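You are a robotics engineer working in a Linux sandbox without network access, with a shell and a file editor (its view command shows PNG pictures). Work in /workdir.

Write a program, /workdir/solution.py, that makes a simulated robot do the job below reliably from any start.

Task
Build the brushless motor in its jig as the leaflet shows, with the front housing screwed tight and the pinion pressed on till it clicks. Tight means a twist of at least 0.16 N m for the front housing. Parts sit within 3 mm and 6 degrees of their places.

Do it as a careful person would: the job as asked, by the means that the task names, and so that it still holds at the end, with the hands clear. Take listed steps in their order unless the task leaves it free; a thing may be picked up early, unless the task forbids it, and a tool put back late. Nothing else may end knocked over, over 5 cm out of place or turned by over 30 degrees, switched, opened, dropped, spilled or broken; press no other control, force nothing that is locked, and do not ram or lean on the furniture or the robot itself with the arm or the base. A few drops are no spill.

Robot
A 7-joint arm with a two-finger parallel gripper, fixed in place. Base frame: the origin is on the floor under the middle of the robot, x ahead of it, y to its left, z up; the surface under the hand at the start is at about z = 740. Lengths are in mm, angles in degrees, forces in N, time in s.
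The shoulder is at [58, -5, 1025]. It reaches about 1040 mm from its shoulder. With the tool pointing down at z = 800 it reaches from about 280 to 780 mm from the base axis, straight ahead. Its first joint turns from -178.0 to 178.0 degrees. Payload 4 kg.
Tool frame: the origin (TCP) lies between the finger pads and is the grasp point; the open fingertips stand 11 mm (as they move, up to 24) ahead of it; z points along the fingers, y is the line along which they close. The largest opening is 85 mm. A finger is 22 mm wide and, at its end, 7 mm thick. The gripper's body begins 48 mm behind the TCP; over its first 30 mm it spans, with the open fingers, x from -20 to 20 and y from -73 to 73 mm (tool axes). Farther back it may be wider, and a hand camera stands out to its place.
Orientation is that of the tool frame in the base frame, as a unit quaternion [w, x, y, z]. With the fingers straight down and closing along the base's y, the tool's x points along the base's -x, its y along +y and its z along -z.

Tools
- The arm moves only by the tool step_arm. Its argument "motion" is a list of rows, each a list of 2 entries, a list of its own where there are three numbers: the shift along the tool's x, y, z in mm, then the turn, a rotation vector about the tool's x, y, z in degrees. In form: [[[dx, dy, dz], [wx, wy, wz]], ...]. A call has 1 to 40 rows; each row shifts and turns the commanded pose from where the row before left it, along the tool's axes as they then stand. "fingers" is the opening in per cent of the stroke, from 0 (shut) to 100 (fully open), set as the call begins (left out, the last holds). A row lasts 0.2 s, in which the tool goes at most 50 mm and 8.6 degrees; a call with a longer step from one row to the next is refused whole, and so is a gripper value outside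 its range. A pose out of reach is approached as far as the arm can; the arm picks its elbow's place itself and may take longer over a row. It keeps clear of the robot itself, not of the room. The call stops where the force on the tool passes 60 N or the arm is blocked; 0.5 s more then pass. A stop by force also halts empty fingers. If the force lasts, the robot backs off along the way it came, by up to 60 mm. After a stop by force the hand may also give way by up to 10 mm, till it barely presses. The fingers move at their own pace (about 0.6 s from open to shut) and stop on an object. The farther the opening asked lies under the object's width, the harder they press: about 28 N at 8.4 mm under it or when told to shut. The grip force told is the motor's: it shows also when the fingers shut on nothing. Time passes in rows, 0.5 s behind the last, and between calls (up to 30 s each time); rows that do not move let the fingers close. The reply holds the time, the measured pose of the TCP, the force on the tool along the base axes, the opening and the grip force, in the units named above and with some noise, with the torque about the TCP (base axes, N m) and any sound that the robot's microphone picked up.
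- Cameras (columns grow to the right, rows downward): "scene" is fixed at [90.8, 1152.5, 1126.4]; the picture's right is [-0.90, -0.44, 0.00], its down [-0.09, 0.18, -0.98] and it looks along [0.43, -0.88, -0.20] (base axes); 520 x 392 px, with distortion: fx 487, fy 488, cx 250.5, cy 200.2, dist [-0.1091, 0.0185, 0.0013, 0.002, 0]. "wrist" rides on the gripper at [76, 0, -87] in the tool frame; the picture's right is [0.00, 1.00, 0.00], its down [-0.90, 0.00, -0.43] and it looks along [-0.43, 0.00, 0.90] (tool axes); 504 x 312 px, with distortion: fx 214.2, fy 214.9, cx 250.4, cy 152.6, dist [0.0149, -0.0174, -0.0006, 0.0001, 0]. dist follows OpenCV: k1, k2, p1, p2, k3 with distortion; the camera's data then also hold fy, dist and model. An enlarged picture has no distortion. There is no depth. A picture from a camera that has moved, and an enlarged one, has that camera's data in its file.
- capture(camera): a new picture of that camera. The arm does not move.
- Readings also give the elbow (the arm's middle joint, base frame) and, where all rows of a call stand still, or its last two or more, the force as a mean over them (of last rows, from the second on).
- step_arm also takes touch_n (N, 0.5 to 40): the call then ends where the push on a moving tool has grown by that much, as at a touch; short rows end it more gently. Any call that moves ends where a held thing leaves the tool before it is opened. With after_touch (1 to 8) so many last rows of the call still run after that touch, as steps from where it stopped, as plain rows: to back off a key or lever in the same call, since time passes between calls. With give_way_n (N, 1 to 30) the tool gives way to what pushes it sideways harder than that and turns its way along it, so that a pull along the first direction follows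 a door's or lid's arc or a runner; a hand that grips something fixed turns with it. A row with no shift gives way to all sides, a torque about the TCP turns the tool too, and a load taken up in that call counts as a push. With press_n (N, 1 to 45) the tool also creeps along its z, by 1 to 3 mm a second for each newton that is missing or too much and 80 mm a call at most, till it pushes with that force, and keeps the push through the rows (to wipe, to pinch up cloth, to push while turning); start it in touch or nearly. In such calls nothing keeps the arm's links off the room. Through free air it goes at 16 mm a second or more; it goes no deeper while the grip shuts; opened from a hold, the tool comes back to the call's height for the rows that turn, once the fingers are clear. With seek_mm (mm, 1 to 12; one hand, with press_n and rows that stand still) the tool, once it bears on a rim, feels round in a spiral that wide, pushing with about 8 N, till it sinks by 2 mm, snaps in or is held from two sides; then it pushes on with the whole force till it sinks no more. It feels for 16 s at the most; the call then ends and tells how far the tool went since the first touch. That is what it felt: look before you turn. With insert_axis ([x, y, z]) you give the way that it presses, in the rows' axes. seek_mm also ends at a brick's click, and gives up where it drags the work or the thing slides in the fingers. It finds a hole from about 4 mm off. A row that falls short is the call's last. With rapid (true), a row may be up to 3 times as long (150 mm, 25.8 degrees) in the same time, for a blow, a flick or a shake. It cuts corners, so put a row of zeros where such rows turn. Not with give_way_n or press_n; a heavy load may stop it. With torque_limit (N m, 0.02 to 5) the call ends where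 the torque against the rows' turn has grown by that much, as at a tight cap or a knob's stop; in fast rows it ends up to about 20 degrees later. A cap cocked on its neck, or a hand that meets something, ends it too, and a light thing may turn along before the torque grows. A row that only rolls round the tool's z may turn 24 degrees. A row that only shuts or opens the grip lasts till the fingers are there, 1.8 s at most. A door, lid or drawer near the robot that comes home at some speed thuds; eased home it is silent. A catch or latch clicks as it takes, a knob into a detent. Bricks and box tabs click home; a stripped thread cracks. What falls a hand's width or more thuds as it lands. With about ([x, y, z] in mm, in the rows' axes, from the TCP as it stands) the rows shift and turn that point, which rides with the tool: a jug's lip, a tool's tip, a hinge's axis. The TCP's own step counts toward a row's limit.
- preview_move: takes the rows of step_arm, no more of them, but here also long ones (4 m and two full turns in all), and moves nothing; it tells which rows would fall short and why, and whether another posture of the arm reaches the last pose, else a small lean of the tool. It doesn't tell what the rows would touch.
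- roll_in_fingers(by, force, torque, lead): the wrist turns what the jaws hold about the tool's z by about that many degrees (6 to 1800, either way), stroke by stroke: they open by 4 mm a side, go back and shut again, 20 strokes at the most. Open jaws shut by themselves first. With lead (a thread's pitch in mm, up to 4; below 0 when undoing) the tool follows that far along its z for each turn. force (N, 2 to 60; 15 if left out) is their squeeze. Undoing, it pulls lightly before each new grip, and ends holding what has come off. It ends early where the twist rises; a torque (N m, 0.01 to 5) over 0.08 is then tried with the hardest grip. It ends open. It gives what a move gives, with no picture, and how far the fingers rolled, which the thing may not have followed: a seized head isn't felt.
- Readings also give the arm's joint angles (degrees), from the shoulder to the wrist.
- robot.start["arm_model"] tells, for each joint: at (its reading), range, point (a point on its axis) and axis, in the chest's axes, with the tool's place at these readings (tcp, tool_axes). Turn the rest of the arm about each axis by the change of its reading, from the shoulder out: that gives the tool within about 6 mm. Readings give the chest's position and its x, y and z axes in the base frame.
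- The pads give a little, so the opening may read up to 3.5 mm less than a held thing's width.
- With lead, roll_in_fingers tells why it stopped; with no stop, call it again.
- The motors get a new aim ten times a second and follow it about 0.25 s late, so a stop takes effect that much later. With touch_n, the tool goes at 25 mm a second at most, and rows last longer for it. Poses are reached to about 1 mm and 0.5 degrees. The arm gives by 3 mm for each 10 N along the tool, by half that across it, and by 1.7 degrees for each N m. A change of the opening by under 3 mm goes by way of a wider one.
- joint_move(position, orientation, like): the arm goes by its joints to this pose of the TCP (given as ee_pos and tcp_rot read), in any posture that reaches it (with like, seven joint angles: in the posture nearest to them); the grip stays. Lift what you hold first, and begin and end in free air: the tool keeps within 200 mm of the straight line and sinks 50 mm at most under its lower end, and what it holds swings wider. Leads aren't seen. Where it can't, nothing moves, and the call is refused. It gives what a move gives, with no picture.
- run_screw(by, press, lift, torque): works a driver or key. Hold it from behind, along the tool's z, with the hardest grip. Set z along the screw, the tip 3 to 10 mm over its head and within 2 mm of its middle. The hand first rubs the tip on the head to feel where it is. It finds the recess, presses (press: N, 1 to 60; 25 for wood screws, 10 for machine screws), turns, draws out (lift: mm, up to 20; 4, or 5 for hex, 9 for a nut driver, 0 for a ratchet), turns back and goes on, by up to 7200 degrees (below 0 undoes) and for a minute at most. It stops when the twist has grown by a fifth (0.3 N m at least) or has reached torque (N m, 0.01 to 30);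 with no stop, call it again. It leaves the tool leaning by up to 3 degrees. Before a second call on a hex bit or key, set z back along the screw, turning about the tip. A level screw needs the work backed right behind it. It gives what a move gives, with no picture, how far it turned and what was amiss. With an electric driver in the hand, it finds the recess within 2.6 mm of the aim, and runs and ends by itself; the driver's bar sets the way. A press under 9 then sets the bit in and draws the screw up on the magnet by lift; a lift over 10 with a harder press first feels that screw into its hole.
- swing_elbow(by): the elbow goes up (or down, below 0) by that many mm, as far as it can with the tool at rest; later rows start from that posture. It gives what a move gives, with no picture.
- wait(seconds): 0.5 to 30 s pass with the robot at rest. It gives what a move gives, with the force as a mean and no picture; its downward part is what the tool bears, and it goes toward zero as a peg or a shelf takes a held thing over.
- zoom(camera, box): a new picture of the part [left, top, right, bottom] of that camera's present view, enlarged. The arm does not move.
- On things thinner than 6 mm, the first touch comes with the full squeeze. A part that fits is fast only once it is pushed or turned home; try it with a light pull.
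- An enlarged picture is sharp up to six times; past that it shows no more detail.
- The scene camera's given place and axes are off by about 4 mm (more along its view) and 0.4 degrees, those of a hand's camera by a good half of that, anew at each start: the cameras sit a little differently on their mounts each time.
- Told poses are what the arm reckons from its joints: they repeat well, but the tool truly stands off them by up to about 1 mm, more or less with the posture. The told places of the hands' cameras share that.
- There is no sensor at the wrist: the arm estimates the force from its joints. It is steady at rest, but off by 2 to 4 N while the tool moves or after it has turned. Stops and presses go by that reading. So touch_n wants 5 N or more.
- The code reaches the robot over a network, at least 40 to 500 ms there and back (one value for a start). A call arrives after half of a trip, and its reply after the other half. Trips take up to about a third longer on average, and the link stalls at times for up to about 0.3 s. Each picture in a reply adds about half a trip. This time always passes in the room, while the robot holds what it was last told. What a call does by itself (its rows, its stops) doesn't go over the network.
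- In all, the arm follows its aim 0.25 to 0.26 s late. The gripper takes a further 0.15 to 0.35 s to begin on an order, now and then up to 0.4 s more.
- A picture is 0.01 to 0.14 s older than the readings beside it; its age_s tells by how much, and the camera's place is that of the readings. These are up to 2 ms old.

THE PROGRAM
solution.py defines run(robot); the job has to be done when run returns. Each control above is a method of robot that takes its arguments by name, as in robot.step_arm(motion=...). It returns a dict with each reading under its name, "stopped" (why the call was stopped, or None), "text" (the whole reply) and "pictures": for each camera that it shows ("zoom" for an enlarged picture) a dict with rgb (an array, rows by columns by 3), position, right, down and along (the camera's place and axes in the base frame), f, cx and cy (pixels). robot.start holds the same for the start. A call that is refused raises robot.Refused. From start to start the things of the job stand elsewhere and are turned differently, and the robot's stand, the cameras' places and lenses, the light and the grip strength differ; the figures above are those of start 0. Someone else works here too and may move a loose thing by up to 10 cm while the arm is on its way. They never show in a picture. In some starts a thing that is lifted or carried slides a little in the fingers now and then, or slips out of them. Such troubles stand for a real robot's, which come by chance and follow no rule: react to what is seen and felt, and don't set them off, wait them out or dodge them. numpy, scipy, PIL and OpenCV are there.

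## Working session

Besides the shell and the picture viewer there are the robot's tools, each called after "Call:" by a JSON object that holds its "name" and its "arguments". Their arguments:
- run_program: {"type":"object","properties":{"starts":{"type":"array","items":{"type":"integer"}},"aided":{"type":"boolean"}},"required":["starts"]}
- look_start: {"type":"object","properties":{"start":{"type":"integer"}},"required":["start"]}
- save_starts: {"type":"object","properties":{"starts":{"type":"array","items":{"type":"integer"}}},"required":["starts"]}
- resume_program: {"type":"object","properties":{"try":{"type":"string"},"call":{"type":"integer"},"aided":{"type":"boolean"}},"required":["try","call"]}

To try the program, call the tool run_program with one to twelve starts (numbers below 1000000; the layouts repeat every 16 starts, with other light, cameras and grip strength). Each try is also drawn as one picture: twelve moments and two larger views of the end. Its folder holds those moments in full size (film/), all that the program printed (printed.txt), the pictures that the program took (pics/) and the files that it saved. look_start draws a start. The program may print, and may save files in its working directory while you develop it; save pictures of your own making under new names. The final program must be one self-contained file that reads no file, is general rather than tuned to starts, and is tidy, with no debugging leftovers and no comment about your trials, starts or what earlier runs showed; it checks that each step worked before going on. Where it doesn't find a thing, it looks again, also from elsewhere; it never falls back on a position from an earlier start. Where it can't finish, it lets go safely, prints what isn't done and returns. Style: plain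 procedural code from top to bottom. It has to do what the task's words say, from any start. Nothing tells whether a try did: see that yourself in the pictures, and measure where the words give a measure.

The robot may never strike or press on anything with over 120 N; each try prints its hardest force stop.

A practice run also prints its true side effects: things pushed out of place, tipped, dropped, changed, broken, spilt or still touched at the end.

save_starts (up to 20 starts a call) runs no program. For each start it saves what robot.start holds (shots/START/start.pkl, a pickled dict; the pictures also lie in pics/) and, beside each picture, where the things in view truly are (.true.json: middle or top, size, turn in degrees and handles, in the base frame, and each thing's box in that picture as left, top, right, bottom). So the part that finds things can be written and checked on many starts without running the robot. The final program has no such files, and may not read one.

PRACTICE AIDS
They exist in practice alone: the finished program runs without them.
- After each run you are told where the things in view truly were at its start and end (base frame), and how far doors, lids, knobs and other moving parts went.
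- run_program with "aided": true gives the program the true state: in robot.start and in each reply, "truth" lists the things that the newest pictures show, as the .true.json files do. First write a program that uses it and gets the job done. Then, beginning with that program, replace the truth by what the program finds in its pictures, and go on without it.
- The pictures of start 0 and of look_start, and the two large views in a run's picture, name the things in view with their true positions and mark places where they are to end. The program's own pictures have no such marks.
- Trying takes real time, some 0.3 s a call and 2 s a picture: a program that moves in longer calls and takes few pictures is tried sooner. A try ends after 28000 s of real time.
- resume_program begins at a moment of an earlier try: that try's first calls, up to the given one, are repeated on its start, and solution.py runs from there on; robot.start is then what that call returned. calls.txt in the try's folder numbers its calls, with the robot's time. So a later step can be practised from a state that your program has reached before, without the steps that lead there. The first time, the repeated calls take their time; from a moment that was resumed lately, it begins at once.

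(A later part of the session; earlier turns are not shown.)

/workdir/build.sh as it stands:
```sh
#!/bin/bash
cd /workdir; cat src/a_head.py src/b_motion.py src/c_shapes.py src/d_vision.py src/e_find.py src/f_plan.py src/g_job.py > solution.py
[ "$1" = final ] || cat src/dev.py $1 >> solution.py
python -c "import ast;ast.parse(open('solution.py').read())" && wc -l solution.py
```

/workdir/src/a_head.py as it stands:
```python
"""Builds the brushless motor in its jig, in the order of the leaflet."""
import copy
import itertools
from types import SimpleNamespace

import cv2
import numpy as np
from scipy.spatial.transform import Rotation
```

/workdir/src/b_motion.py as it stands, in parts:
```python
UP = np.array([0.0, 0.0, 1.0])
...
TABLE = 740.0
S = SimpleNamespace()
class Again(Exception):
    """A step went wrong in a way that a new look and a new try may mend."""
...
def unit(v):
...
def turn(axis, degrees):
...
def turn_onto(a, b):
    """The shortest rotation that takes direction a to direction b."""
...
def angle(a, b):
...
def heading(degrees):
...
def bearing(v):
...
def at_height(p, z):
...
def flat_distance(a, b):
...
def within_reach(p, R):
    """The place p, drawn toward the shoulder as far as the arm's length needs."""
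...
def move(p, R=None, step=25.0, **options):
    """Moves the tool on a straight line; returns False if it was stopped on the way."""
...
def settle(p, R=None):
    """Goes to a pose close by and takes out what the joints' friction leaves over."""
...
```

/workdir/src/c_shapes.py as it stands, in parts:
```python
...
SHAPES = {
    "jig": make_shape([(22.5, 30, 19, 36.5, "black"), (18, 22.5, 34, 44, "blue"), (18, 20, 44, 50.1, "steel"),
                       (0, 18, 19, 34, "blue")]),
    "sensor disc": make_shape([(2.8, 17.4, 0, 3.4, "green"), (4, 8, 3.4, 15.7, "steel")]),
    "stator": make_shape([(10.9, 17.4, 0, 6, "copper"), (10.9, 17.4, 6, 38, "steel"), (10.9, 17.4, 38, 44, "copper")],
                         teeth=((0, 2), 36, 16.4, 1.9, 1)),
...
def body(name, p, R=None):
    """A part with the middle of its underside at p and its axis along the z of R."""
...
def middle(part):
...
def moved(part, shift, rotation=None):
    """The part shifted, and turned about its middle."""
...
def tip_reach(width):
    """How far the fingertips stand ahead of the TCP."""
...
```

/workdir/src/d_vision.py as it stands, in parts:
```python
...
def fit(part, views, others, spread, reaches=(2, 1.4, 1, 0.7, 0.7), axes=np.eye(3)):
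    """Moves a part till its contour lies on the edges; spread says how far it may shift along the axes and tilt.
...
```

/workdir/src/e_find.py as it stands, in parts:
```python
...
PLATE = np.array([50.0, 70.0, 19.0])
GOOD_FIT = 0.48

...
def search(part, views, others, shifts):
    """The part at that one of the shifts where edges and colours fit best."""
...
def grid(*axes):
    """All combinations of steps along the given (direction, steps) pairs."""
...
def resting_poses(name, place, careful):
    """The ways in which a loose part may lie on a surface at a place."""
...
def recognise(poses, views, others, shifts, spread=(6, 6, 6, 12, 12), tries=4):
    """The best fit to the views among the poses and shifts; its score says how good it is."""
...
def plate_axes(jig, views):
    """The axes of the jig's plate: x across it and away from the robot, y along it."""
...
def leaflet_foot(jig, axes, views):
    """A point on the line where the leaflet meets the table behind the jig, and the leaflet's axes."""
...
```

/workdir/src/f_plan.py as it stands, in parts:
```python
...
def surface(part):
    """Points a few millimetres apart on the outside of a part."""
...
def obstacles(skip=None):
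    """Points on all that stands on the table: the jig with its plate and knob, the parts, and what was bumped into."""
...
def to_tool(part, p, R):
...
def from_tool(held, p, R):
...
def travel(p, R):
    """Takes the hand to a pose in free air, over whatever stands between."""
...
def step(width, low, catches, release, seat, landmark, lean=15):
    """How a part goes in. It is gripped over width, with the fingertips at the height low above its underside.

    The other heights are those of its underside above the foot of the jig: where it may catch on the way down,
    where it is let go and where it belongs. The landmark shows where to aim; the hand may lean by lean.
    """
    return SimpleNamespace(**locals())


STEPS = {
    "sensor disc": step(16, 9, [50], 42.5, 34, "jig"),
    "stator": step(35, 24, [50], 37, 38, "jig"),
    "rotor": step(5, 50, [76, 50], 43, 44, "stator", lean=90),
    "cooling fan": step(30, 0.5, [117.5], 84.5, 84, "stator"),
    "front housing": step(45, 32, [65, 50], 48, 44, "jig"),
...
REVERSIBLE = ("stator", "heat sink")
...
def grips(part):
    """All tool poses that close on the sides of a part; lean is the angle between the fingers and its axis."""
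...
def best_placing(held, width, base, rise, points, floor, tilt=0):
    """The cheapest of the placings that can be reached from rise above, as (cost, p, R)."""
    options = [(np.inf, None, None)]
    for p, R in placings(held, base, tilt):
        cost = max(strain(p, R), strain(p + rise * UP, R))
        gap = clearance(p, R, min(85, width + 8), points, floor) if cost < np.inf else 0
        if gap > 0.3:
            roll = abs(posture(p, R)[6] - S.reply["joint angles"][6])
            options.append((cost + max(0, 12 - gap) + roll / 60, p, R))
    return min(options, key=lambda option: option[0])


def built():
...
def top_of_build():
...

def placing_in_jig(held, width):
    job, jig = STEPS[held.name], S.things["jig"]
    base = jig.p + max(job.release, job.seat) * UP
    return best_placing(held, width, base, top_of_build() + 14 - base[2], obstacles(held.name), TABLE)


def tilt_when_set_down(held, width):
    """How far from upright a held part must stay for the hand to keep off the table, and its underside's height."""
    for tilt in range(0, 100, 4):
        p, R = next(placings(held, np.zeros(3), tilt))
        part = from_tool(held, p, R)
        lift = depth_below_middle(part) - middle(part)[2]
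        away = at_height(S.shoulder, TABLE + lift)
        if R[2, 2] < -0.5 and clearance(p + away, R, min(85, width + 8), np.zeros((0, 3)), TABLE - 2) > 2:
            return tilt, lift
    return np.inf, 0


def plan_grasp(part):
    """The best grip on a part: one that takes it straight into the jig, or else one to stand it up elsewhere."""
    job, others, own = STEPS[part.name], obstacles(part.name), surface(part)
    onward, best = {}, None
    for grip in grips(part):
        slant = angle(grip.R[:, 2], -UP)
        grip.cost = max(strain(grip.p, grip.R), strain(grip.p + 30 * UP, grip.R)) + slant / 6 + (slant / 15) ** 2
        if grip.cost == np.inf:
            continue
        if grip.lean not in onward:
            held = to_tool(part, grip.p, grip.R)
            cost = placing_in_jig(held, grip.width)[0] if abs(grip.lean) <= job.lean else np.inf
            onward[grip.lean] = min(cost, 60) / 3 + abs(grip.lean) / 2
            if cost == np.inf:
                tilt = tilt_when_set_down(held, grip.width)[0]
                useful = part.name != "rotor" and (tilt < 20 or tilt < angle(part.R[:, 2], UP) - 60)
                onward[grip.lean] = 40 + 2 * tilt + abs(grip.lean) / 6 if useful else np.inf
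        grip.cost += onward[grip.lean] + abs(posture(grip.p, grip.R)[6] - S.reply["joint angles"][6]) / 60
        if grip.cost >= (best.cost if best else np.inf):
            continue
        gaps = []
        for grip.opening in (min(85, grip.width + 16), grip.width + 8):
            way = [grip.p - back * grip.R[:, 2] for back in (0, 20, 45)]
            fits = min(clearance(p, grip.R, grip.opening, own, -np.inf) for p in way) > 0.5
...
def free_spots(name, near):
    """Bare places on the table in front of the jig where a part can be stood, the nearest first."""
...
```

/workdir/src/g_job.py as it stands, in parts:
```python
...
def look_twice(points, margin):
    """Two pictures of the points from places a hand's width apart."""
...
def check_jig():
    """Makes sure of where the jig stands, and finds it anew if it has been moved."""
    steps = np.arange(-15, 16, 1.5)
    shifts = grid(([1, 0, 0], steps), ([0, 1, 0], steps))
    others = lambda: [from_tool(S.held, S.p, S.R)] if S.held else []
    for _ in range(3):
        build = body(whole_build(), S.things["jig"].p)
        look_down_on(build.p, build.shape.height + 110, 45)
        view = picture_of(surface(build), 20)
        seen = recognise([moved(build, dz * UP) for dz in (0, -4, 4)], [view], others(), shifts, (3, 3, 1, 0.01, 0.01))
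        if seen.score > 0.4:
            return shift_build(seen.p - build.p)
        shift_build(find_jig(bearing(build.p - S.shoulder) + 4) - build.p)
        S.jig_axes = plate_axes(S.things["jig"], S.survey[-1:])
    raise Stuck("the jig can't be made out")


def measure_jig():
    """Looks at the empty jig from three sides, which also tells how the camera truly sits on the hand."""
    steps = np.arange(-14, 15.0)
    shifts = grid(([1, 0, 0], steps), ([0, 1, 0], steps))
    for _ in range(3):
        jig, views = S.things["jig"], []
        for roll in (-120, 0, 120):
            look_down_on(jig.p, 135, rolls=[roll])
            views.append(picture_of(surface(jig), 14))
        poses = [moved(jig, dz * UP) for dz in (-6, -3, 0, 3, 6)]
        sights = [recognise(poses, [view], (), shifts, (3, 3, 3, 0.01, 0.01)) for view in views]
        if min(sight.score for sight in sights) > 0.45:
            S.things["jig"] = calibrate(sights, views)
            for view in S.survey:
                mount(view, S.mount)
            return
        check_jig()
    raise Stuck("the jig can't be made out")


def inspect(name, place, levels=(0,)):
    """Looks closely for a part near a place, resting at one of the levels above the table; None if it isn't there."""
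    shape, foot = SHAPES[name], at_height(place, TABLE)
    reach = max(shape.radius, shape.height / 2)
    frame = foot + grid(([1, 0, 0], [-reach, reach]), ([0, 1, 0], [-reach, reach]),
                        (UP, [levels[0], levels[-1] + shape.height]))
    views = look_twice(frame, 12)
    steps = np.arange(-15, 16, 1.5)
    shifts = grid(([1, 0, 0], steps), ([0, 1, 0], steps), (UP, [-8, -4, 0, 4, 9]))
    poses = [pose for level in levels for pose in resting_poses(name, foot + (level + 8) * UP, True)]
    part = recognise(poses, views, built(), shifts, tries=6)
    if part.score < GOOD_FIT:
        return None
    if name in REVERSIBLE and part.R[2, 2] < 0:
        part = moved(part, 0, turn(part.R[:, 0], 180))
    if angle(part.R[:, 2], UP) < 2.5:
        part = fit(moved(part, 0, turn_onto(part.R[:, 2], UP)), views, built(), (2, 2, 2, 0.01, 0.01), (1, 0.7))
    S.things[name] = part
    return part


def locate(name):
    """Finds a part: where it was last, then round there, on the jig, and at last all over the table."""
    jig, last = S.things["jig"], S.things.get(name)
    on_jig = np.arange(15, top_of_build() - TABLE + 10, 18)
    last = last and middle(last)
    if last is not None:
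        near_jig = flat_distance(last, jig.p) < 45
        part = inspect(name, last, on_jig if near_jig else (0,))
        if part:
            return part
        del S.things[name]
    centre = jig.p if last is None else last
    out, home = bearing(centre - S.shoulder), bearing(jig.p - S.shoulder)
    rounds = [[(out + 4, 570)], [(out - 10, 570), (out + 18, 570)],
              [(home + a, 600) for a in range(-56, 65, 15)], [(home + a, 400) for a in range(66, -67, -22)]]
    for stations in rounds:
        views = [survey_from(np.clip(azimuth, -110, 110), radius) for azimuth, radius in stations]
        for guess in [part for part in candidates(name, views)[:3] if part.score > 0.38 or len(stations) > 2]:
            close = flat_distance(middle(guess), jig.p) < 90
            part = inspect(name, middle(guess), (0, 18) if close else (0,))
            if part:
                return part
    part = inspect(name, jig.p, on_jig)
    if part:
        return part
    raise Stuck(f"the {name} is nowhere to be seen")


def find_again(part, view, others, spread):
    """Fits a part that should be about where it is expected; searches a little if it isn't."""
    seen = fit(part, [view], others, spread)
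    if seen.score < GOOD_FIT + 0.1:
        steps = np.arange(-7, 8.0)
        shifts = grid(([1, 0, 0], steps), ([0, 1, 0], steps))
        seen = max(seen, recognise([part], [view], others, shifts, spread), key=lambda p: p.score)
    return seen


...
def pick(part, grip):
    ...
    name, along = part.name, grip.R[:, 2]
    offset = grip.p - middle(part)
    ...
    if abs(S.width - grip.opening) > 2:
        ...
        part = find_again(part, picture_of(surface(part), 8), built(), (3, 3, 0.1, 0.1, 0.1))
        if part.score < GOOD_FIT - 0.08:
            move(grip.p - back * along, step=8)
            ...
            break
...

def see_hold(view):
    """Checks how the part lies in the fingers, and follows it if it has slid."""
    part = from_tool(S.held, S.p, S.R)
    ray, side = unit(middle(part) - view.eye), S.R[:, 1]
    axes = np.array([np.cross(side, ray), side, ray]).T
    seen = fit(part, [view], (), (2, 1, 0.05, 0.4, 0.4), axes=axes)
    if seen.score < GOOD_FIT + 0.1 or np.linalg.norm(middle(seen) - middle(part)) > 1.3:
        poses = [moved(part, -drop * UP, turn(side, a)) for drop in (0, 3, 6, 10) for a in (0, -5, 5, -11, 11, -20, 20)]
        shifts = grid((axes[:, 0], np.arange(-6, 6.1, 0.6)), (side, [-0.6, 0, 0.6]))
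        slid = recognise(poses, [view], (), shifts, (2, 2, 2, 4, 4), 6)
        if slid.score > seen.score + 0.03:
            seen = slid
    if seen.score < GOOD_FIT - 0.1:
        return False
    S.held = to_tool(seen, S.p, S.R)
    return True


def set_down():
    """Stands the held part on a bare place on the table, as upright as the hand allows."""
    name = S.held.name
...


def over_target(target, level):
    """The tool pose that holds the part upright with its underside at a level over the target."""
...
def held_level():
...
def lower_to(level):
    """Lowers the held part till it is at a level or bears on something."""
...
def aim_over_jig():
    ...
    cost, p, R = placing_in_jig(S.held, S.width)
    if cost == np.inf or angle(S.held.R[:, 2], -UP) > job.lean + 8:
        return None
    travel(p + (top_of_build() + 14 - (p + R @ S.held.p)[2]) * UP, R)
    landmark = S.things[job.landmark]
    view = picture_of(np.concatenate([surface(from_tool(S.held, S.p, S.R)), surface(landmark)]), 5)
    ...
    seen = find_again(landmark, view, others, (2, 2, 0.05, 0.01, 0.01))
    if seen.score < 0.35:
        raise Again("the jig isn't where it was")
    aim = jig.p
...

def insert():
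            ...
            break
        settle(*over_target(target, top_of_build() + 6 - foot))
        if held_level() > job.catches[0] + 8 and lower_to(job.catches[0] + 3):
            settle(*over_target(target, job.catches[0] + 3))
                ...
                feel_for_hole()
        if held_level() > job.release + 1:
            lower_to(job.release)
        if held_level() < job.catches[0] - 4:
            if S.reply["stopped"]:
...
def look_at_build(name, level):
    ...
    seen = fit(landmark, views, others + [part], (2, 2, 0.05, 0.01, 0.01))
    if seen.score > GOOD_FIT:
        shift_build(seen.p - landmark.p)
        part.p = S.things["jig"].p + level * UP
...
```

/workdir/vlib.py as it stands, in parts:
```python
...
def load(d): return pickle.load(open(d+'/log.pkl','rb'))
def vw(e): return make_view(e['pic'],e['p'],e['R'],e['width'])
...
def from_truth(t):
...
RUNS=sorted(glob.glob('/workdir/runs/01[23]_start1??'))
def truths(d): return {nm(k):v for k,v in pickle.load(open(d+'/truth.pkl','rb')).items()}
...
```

View /workdir/pics/a.png

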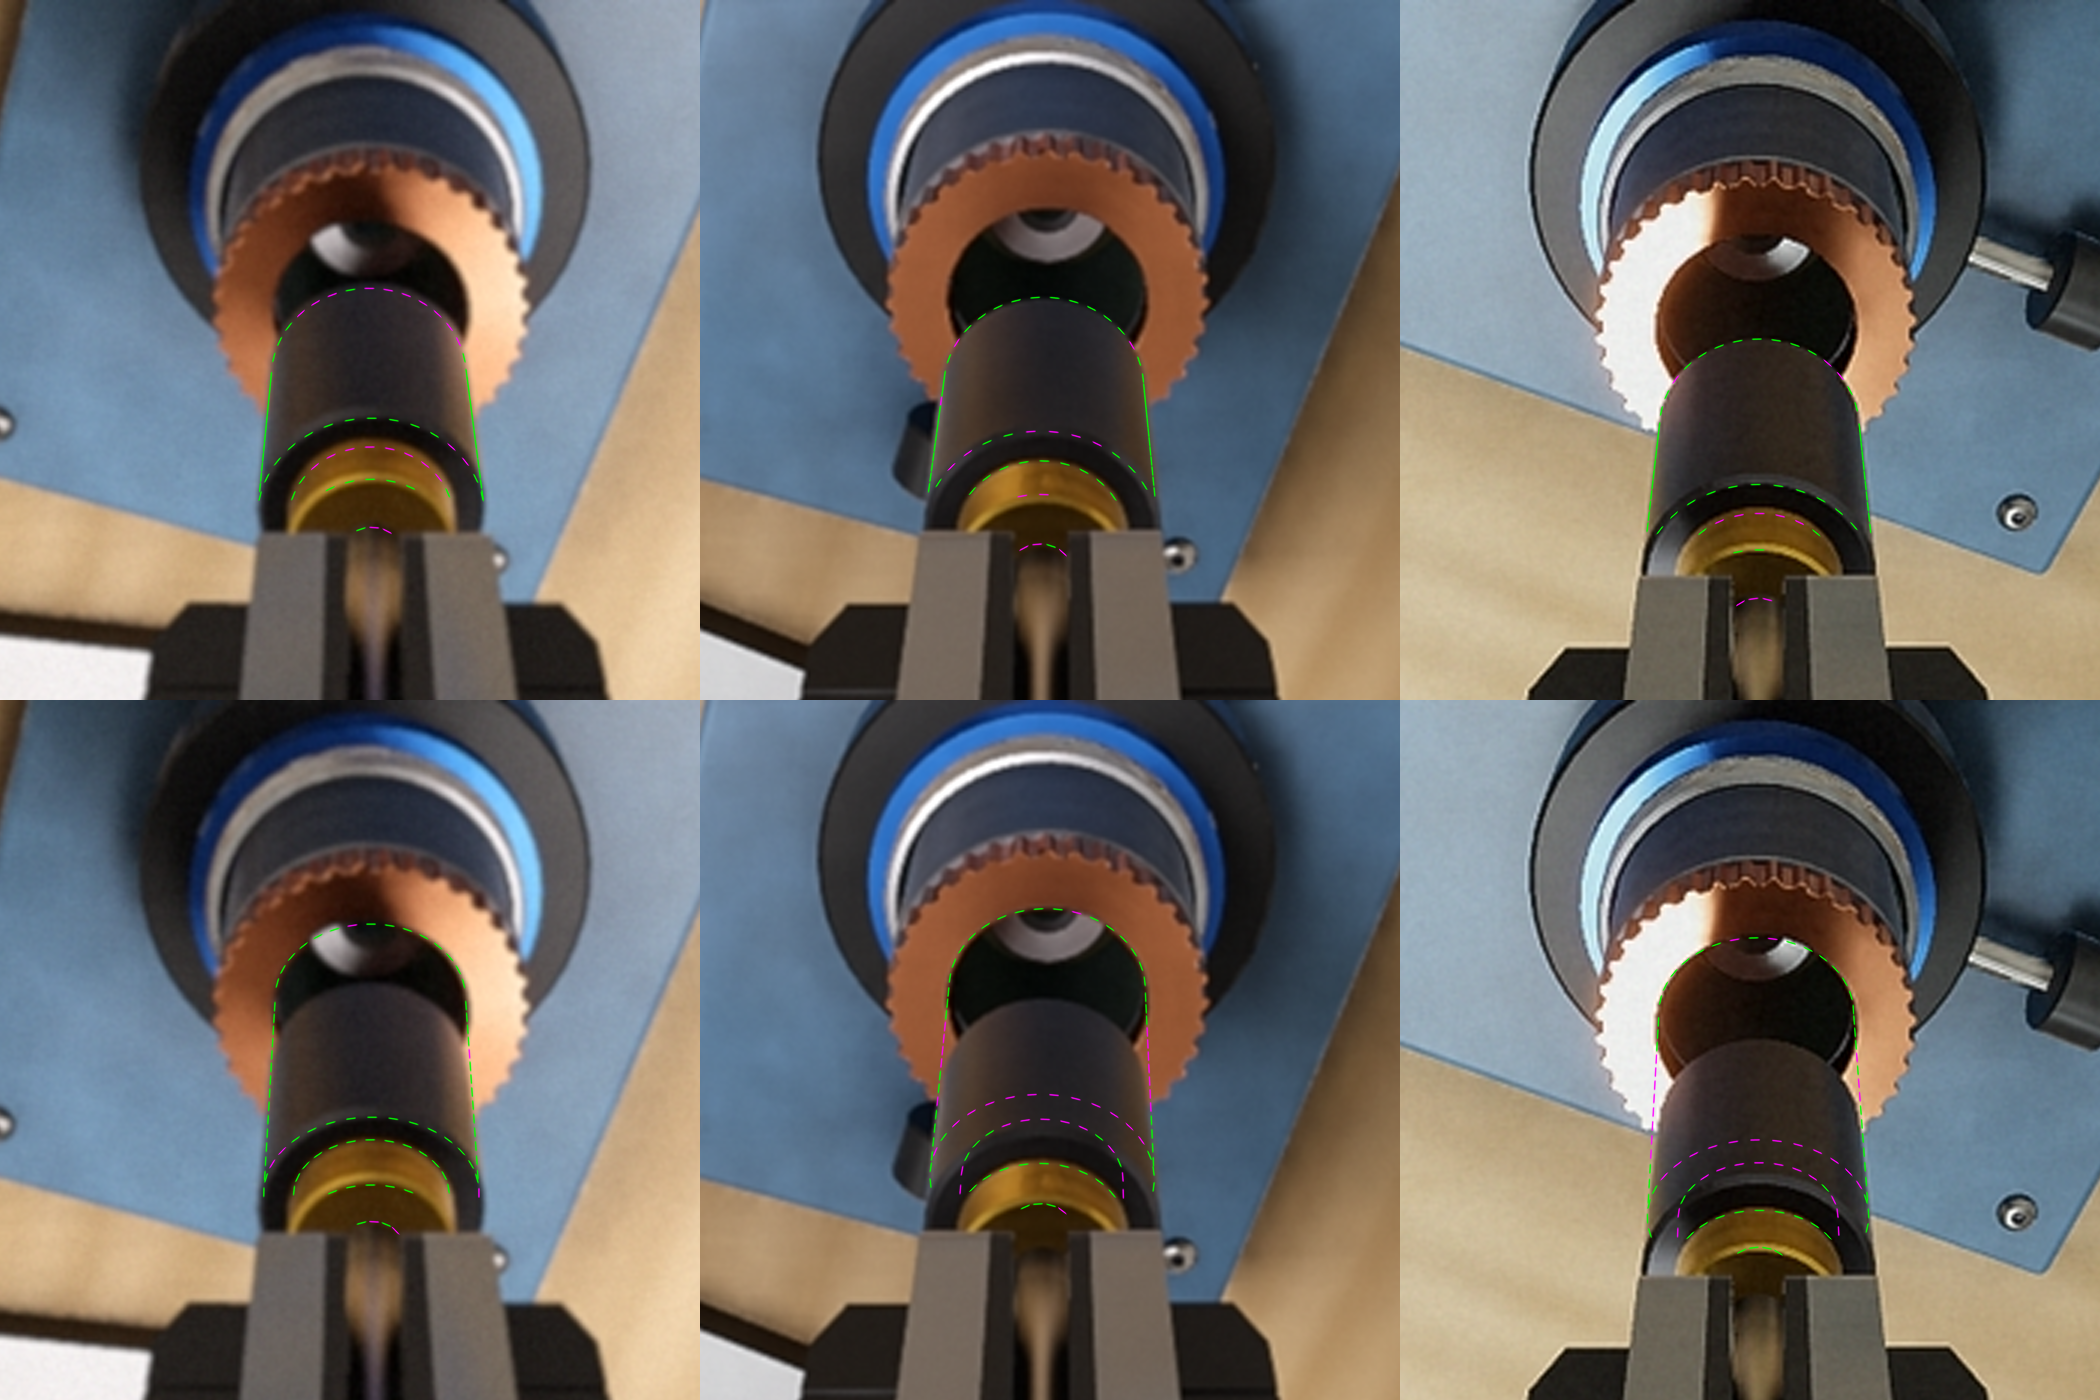

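```bash
cd /workdir && cat > /tmp/t19.py <<'EOF'
import re,glob,sys
import numpy as np
for d in sorted(glob.glob(sys.argv[1])):
    last=None
    for l in open(d+'/dev.txt'):
        m=re.search(r' (pick|see_hold) .*held <([a-z ]+) (\[.*?\]) tilt ([\d.]+).*err(\[.*?\]) t(\d+)',l)
        if not m: continue
        v=(m[2],np.array(eval(m[3])),float(m[4]),np.array(eval(m[5])),int(m[6]))
        if m[1]=='pick': last=v
        elif np.linalg.norm(v[1]-last[1])>1.2 or np.abs(v[3]).max()>1.4 or v[4]>2: print(d[5:],v[0],'pick',*last[1:],'| seen',*v[1:])
EOF
python /tmp/t19.py 'runs/015_*'; grep -v zoom runs/015_start10/dev.txt | awk '$1>545 && $1<585' | cut -c1-260;  grep -v zoom runs/015_start10/dev.txt | awk '$1>188 && $1<232' | cut -c1-300
```

```text
015_start10 sensor disc pick [-5.   0.  27.7] 158.2 [-0.5  0.5 -1.1] 18 | seen [-4.7 -0.2 28. ] 158.2 [0.5 0.4 0.8] 3
015_start10 stator pick [ 0.3  0.  25.3] 179.9 [-1.   0.8 -2. ] 0 | seen [ 0.1  0.  25.1] 179.7 [-0.6  1.3 -1.5] 0
015_start10 rotor pick [ 0.2  0.  36.7] 179.9 [ 0.3  0.3 -1.2] 0 | seen [-2.  -0.2 45.8] 163.8 [-0.3  3.4 -7.6] 1
015_start10 cooling fan pick [-0.1  0.  20.3] 180.0 [0.5 0.6 0.4] 1 | seen [-0.6 -0.1 21.9] 179.7 [ 0.4  0.6 -0.6] 1
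015_start10 heat sink pick [-0.1  0.  19.9] 179.8 [ 0.2  0.3 -0.6] 0 | seen [-0.4 -0.  28.6] 178.3 [0.1 0.7 0.3] 1
015_start12 rotor pick [ 0.4  0.  36.9] 179.8 [-0.2 -0.3 -1.2] 0 | seen [ 0.1 -0.2 44.7] 166.6 [ 0.1  0.3 -8.3] 0
015_start3 rotor pick [-24.2   0.   16.1] 89.9 [ 2.7  0.5 -1. ] 90 | seen [-24.2   0.   16.1] 89.9 [ 0.2 -0.4 -2.2] 2
015_start4 rotor pick [-0.8  0.  36.5] 180.0 [0.9 0.8 0.7] 0 | seen [-1.5 -0.  46.1] 164.0 [ 0.2  0.4 -8. ] 0
015_start5 rotor pick [-1.8  0.  37.6] 175.0 [-1.   0.5 -0.4] 0 | seen [-2.7 -0.4 46.7] 173.9 [ 0.   0.6 -9.3] 0
 546.5 find_again <heat sink [414.7, 202.4, 753.0] tilt 0.1 s 0.78 err[-0.3, 0.4, -0.0] t0 y-169> -> <heat sink [415.0, 202.5, 753.0] tilt 0.1 s 0.81 err[0.0, 0.5, -0.0] t0 y-169>  
 547.7    #307 step_arm {'fingers': 0.0} [415.2, 202.5, 772.9] F [0.1, 0.0, 0.7] Mz 0.17 w 58.1 30.9 q [29, 38, -1, 114, 0, 29, 0]
 549.3    #308 step_arm {'touch_n': 8} [415.3, 202.3, 795.3] F [0.8, 0.3, -0.8] Mz -0.27 w 58.1 30.9 q [29, 35, -1, 113, 0, 32, 0]
 551.2 pick  -> None  held <heat sink [-0.1, 0.0, 19.9] tilt 179.8 s 0.00> world <heat sink [415.2, 202.3, 775.4] tilt 0.2 s 0.00 err[0.2, 0.3, -0.6] t0 y-169>
 557.5 see_hold <> -> True  held <heat sink [-0.4, -0.0, 28.6] tilt 178.3 s 0.00> world <heat sink [595.1, 170.7, 877.3] tilt 1.5 s 0.00 err[0.1, 0.7, 0.3] t1 y180>
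 557.5 find_again <front housing [595.2, 170.1, 812.6] tilt 0.3 s 0.69 err[0.2, 0.1, 0.6] t0 y-74> -> <front housing [595.4, 170.5, 812.6] tilt 0.3 s 0.60 err[0.4, 0.5, 0.6] t0 y-74>  
 557.5 aim_over_jig  -> [595.5, 171.0, 739.8]  
 561.9    #318 step_arm {'touch_n': 7} [595.4, 171.0, 883.7] F [0.2, -0.5, 0.9] Mz -0.03 w 57.7 30.1 q [19, 41, 1, 77, 0, 61, 0]
 564.8 lower_to 103 -> True  
 569.1    #324 step_arm {'touch_n': 7} [595.8, 171.2, 874.0] F [-0.4, 0.6, -0.4] Mz 0.0 w 57.7 30.3 q [19, 42, 1, 78, 0, 59, 0]
 570.9 lower_to 93 -> True  
 570.9    #325 step_arm {'touch_n': 7} [595.5, 171.1, 861.5] F [-0.2, 0.8, 0.4] Mz 0.01 w 57.7 30.6 q [19, 43, 1, 78, 0, 58, 0] stopped in row 9: the force on the tool changed by as much as was asked; the commanded pose now lies on the row's line, as far along
 573.4 lower_to 39.50 -> False  
 574.2    #327 step_arm {'fingers': 82.0} [596.9, 171.5, 862.6] F [0.5, 1.3, 0.1] Mz 0.02 w 69.4 0.1 q [19, 43, 1, 78, 0, 58, 0]
 576.9 insert  -> True  
 580.1 look_at_build heat sink -> <heat sink [595.3, 170.7, 790.2] tilt 0.9 s 0.67 err[0.3, 0.7, 0.2] t0 y-180>  
 188.1    #125 step_arm {'fingers': 0.0} [730.5, -92.6, 812.9] F [0.9, -0.2, -1.2] Mz -0.06 w 4.7 27.9 q [-8, 63, 2, 44, -2, 73, -89]
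 189.8    #126 step_arm {'touch_n': 8} [730.3, -92.6, 835.5] F [0.2, -0.2, -0.7] Mz 0.07 w 4.7 28.5 q [-7, 62, 2, 42, -2, 76, -89]
 191.7 pick  -> None  held <rotor [0.2, 0.0, 36.7] tilt 179.9 s 0.00> world <rotor [730.3, -92.7, 798.8] tilt 0.1 s 0.00 err[0.3, 0.3, -1.2] t0 y-1>
 198.7 see_hold <> -> True  held <rotor [-2.0, -0.2, 45.8] tilt 163.8 s 0.00> world <rotor [594.7, 172.4, 862.4] tilt 16.2 s 0.00 err[-0.3, 3.4, -7.6] t1 y30>
 198.7 find_again <stator [594.9, 170.0, 799.3] tilt 0.3 s 0.64 err[-0.1, -0.0, -0.7] t0 y58> -> <stator [595.0, 170.3, 799.3] tilt 0.3 s 0.47 err[0.0, 0.3, -0.7] t0 y58>  
 198.7 aim_over_jig  -> [595.3, 170.5, 739.8]  
 203.6    #137 step_arm {'touch_n': 7} [599.4, 156.8, 898.5] F [1.1, -0.2, -0.4] Mz 0.24 w 4.7 28.1 q [4, 44, -6, 72, -13, 68, -76]
 205.2 lower_to 79 -> True  
 206.1    #139 step_arm {'touch_n': 7} [599.4, 156.3, 889.1] F [0.1, 1.1, -0.3] Mz -0.11 w 4.7 28.5 q [4, 44, -6, 74, -13, 66, -75]
 207.9 lower_to 69 -> True  
 207.9    #140 step_arm {'touch_n': 7} [600.1, 155.3, 880.6] F [0.1, -0.7, 0.5] Mz 0.02 w 4.7 28.7 q [4, 44, -6, 74, -13, 64, -75] stopped in row 8: the force on the tool changed by as much as was asked; the commanded pose now lies on the row's line, as far along as the tool got
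 210.2 lower_to 43 -> False  
 210.2    #141 step_arm {'press_n': 9, 'seek_mm': 4, 'insert_axis': [0.27411975810726735, 0.005533206238960087, 0.9616796461628635]} [599.2, 156.8, 859.1] F [-0.6, -0.7, 0.1] Mz 0.15 w 4.7 28.6 q [4, 46, -6, 75, -14, 63, -73] the tool went since the first touch: [-0.6, 1.5, -21.4] stopped in row 2: 
 219.4 feel_for_hole  -> None  
 220.3    #143 step_arm {'fingers': 19.647058823529413} [599.1, 156.8, 859.6] F [-0.6, -0.7, -0.8] Mz 0.14 w 16.8 0.2 q [4, 46, -6, 75, -14, 63, -73]
 223.2 insert  -> True  
 226.9 look_at_build rotor -> <rotor [594.7, 170.1, 822.0] tilt 0.3 s 0.67 err[-0.3, -0.9, 1.0] t0 y31>  
```

```bash
cd /workdir && python - <<'EOF'
p='src/g_job.py'; s=open(p).read()
def swap(start,end,new):
    global s
    a=s.index(start); b=s.index(end,a); s=s[:a]+new+s[b:]
def rep(a,b):
    global s
    assert a in s, a
    s=s.replace(a,b)

swap("def see_hold(view):","def set_down():",'''def see_hold(view):
    """Checks how the part lies in the fingers, and follows it if it has slid; False if it can't be made out."""
    part = from_tool(S.held, S.p, S.R)
    ray, side = unit(middle(part) - view.eye), S.R[:, 1]
    across = np.cross(side, ray)
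    seen = fit(part, [view], (), (2, 1, 0.05, 0.4, 0.4), axes=np.array([across, side, ray]).T)
    swings = (0, -4, 4) if angle(S.R[:, 2], -UP) < 20 else (0, -4, 4, -9, 9, -16, 16, -25, 25)
    pads = S.p + (tip_reach(S.width) - 9) * S.R[:, 2] - middle(part)
    poses = [moved(part, pads - turn(side, a) @ pads - drop * UP, turn(side, a)) for drop in range(1, 22, 4) for a in swings]
    shifts = grid((UP, np.arange(-2, 2.1, 0.8)), (side, [-0.7, 0, 0.7]))
    slid = recognise(poses, [view], (), shifts, (0.5, 0.5, 2, 1.5, 1.5))
    if slid.score > seen.score + (0.06 if abs((middle(seen) - middle(part)) @ across) < 0.8 else -0.03):
        seen = slid
    if seen.score < GOOD_FIT:
        return False
    S.held = to_tool(seen, S.p, S.R)
    return True


''')
rep('''    if cost == np.inf or angle(S.held.R[:, 2], -UP) > job.lean + 8:
        return None
    travel(p + (top_of_build() + 14 - (p + R @ S.held.p)[2]) * UP, R)
''','''    if cost == np.inf or not goes_straight_in(S.held, 8):
        return None
    beside = 45 * heading(bearing(R @ (S.held.p - S.lens.eye))) * (angle(R[:, 2], -UP) < 25)
    travel(within_reach(p + beside + (top_of_build() + 14 - (p + R @ S.held.p)[2]) * UP, R), R)
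''')
rep("    if seen.score < 0.35:\n        raise Again(\"the jig","    if seen.score < GOOD_FIT:\n        raise Again(\"the jig")
rep('''        settle(*over_target(target, top_of_build() + 6 - foot))
''','''        move(*over_target(target, max(held_level(), top_of_build() + 14 - foot)), step=8)
        settle(*over_target(target, top_of_build() + 6 - foot))
''')
rep('''        if held_level() > job.release + 1:
            lower_to(job.release)
''','''        for _ in range(3):
            if held_level() < job.release + 1 or lower_to(job.release):
                break
''')
s=s.replace("GOOD_FIT - 0.08","GOOD_FIT").replace("GOOD_FIT + 0.1","SURE_FIT")
rep("if seen.score > 0.4:\n            return shift_build","if seen.score > GOOD_FIT:\n            return shift_build")
rep("for sight in sights) > 0.45:","for sight in sights) > GOOD_FIT + 0.07:")
swap("def inspect(","def locate(",'''def inspect(name, place, levels=(0,)):
    """Looks closely for a part near a place, resting at one of the levels above the table; None if it isn't there."""
    shape, steps = SHAPES[name], np.arange(-15, 16, 1.5)
    reach = max(shape.radius, shape.height / 2)
    frame = grid(([1, 0, 0], [-reach, reach]), ([0, 1, 0], [-reach, reach]), (UP, [levels[0], levels[-1] + shape.height]))
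    shifts = grid(([1, 0, 0], steps), ([0, 1, 0], steps), (UP, [-8, -4, 0, 4, 9]))
    for _ in range(2):
        foot = at_height(place, TABLE)
        views = look_twice(foot + frame, 12)
        poses = [pose for level in levels for pose in resting_poses(name, foot + (level + 8) * UP, True)]
        part = recognise(poses, views, built(), shifts, tries=6)
        place = middle(part)
        if part.score > SURE_FIT or part.score < GOOD_FIT - 0.1 or flat_distance(place, foot) < 10:
            break
    if part.score < GOOD_FIT:
        return None
    if name in REVERSIBLE and part.R[2, 2] < 0:
        part = moved(part, 0, turn(part.R[:, 0], 180))
    for axis in (UP, heading(bearing(part.R[:, 2]))):
        if angle(part.R[:, 2], axis) < 2.5:
            part = fit(moved(part, 0, turn_onto(part.R[:, 2], axis)), views, built(), (2, 2, 2, 0.01, 0.01), (1, 0.7))
    S.things[name] = part
    return part


''')
open(p,'w').write(s)

p='src/e_find.py'; s=open(p).read()
rep("GOOD_FIT = 0.48","GOOD_FIT, SURE_FIT = 0.38, 0.55")
open(p,'w').write(s)

p='src/f_plan.py'; s=open(p).read()
rep('"stator", lean=90)','"stator", lean=62)')
rep("The landmark shows where to aim; the hand may lean by lean.","The landmark shows where to aim. The hand may lean by lean\n    to the side where its camera still sees the part.")
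rep('''            options.append((cost + max(0, 12 - gap) + roll / 60, p, R))''','''            pointing = abs((R @ held.R[:, 2]) @ heading(bearing(base - S.shoulder)))
            options.append((cost + max(0, 12 - gap) + roll / 60 + 12 * pointing, p, R))''')
rep('''"""The cheapest of the placings that can be reached from rise above, as (cost, p, R)."""''','''"""The cheapest of the placings that can be reached from rise above, as (cost, p, R).

    A part that is laid down had best lie across the arm, where the hand can lean toward its end.
    """''')
rep('''def placing_in_jig(''','''def goes_straight_in(held, allowance):
    lean = np.degrees(np.arctan2(held.R[0, 2], -held.R[2, 2]))
    return -STEPS[held.name].lean - allowance < lean < 15 + allowance


def placing_in_jig(''')
rep('''    for tilt in range(0, 100, 4):
        p, R = next''','''    laid = held.name == "rotor" and angle(held.R[:, 2], -UP) > 30
    for tilt in range(90 * laid, 100, 4):
        p, R = next''')
rep("if abs(grip.lean) <= job.lean else np.inf","if goes_straight_in(held, 1) else np.inf")
rep('''useful = part.name != "rotor" and (tilt < 20 or tilt < angle(part.R[:, 2], UP) - 60)''','''useful = tilt == 90 if part.name == "rotor" else tilt < max(20, angle(part.R[:, 2], UP) - 50)''')
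rep("    job, others, own = STEPS[part.name], obstacles(part.name), surface(part)","    others, own = obstacles(part.name), surface(part)")
open(p,'w').write(s)
EOF
cat > /tmp/t9.py <<'EOF'
exec(open('/workdir/vlib.py').read())
d=[r for r in RUNS if r.endswith('115')][0]
L=load(d); T=truths(d); S.survey=[vw(e) for e in L if e['tag']=='survey'][1:]; t=time.time(); S.bumps=[]; S.reply={'joint angles':[0,0,0,0,0,0,-90]}; S.held=None
jig=from_truth(T['jig']); S.jig_axes=plate_axes(jig,S.survey); S.leaflet=leaflet_foot(jig,S.jig_axes,S.survey)
S.things={'jig':jig}; S.done=[]
for n in STEPS: S.things[n]=from_truth(T[n])
for m in ['sensor disc','stator']:
    S.things[m]=body(m,jig.p+STEPS[m].seat*UP); S.done.append(m)
for g in list(grips(body('rotor',[500,-100,740])))[:9]:
    h=to_tool(body('rotor',[500,-100,740]),g.p,g.R); print(g.lean,round(np.degrees(np.arctan2(h.R[0,2],-h.R[2,2]))),end='; ')
print()
for place in ([444,-139,750],[480,60,750],[690,-300,750],[380,200,750],[740,-60,750]):
  out=[]
  for a in range(0,360,30):
    part=body('rotor',np.array(place)-36.65*heading(a),turn_onto(UP,heading(a))); S.things['rotor']=part
    g=plan_grasp(part); s='None' if g is None else '%d/%.0f'%(g.lean,g.cost)
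    if g and not goes_straight_in(to_tool(part,g.p,g.R),1):
        h=to_tool(part,g.p,g.R); tilt,lift=tilt_when_set_down(h,g.width)
        for spot in free_spots('rotor',g.p):
            cost,p,R=best_placing(h,g.width,spot+lift*UP,50,obstacles('rotor'),TABLE-2,tilt)
            if cost<25: break
        q=from_tool(h,p,R); S.things['rotor']=q; g2=plan_grasp(q); s+='->%s'%(g2 and g2.lean)
    out.append(s)
  print(place,out)
EOF
OMP_NUM_THREADS=1 python /tmp/t9.py
```

```text
0 0; 5 5; -5 -5; 10 10; -10 -10; 15 15; -15 -15; 22 22; -22 -22; 
[444, -139, 750] ['90/237->-62', '-62/46', '-62/43', '-62/43', '-90/238->-62', '-90/239->-62', '-90/239->-62', '-62/56', '-62/45', '-62/47', '-54/50', '90/236->-62']
[480, 60, 750] ['90/236->-62', '90/237->-62', '-62/65', '-62/42', '-62/42', '-90/237->-62', '-90/238->-62', '-90/239->-62', '-62/52', '-62/45', '-62/50', '90/236->-62']
[690, -300, 750] ['90/241->-62', '-90/238->-62', '-90/235->-62', '-54/39', '-62/40', '-90/236->-62', '-62/46', '-54/42', '-62/43', '90/237->-62', '90/239->-62', '105/242->-62']
[380, 200, 750] ['-54/51', '75/237->-62', '75/238->-62', '-62/45', '-62/44', '-62/47', '-90/240->-62', '-90/241->-62', '-90/241->-62', '-62/53', '-62/47', '-62/48']
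[740, -60, 750] ['105/243->-62', '-105/242->-62', '-118/254->-62', 'None', '-54/39', '-62/44', '-75/238->-62', '-62/94', '-62/43', 'None', '118/256->-62', '105/242->-62']
```

```bash
cd /workdir && ./build.sh
```

```text
1542 solution.py
```

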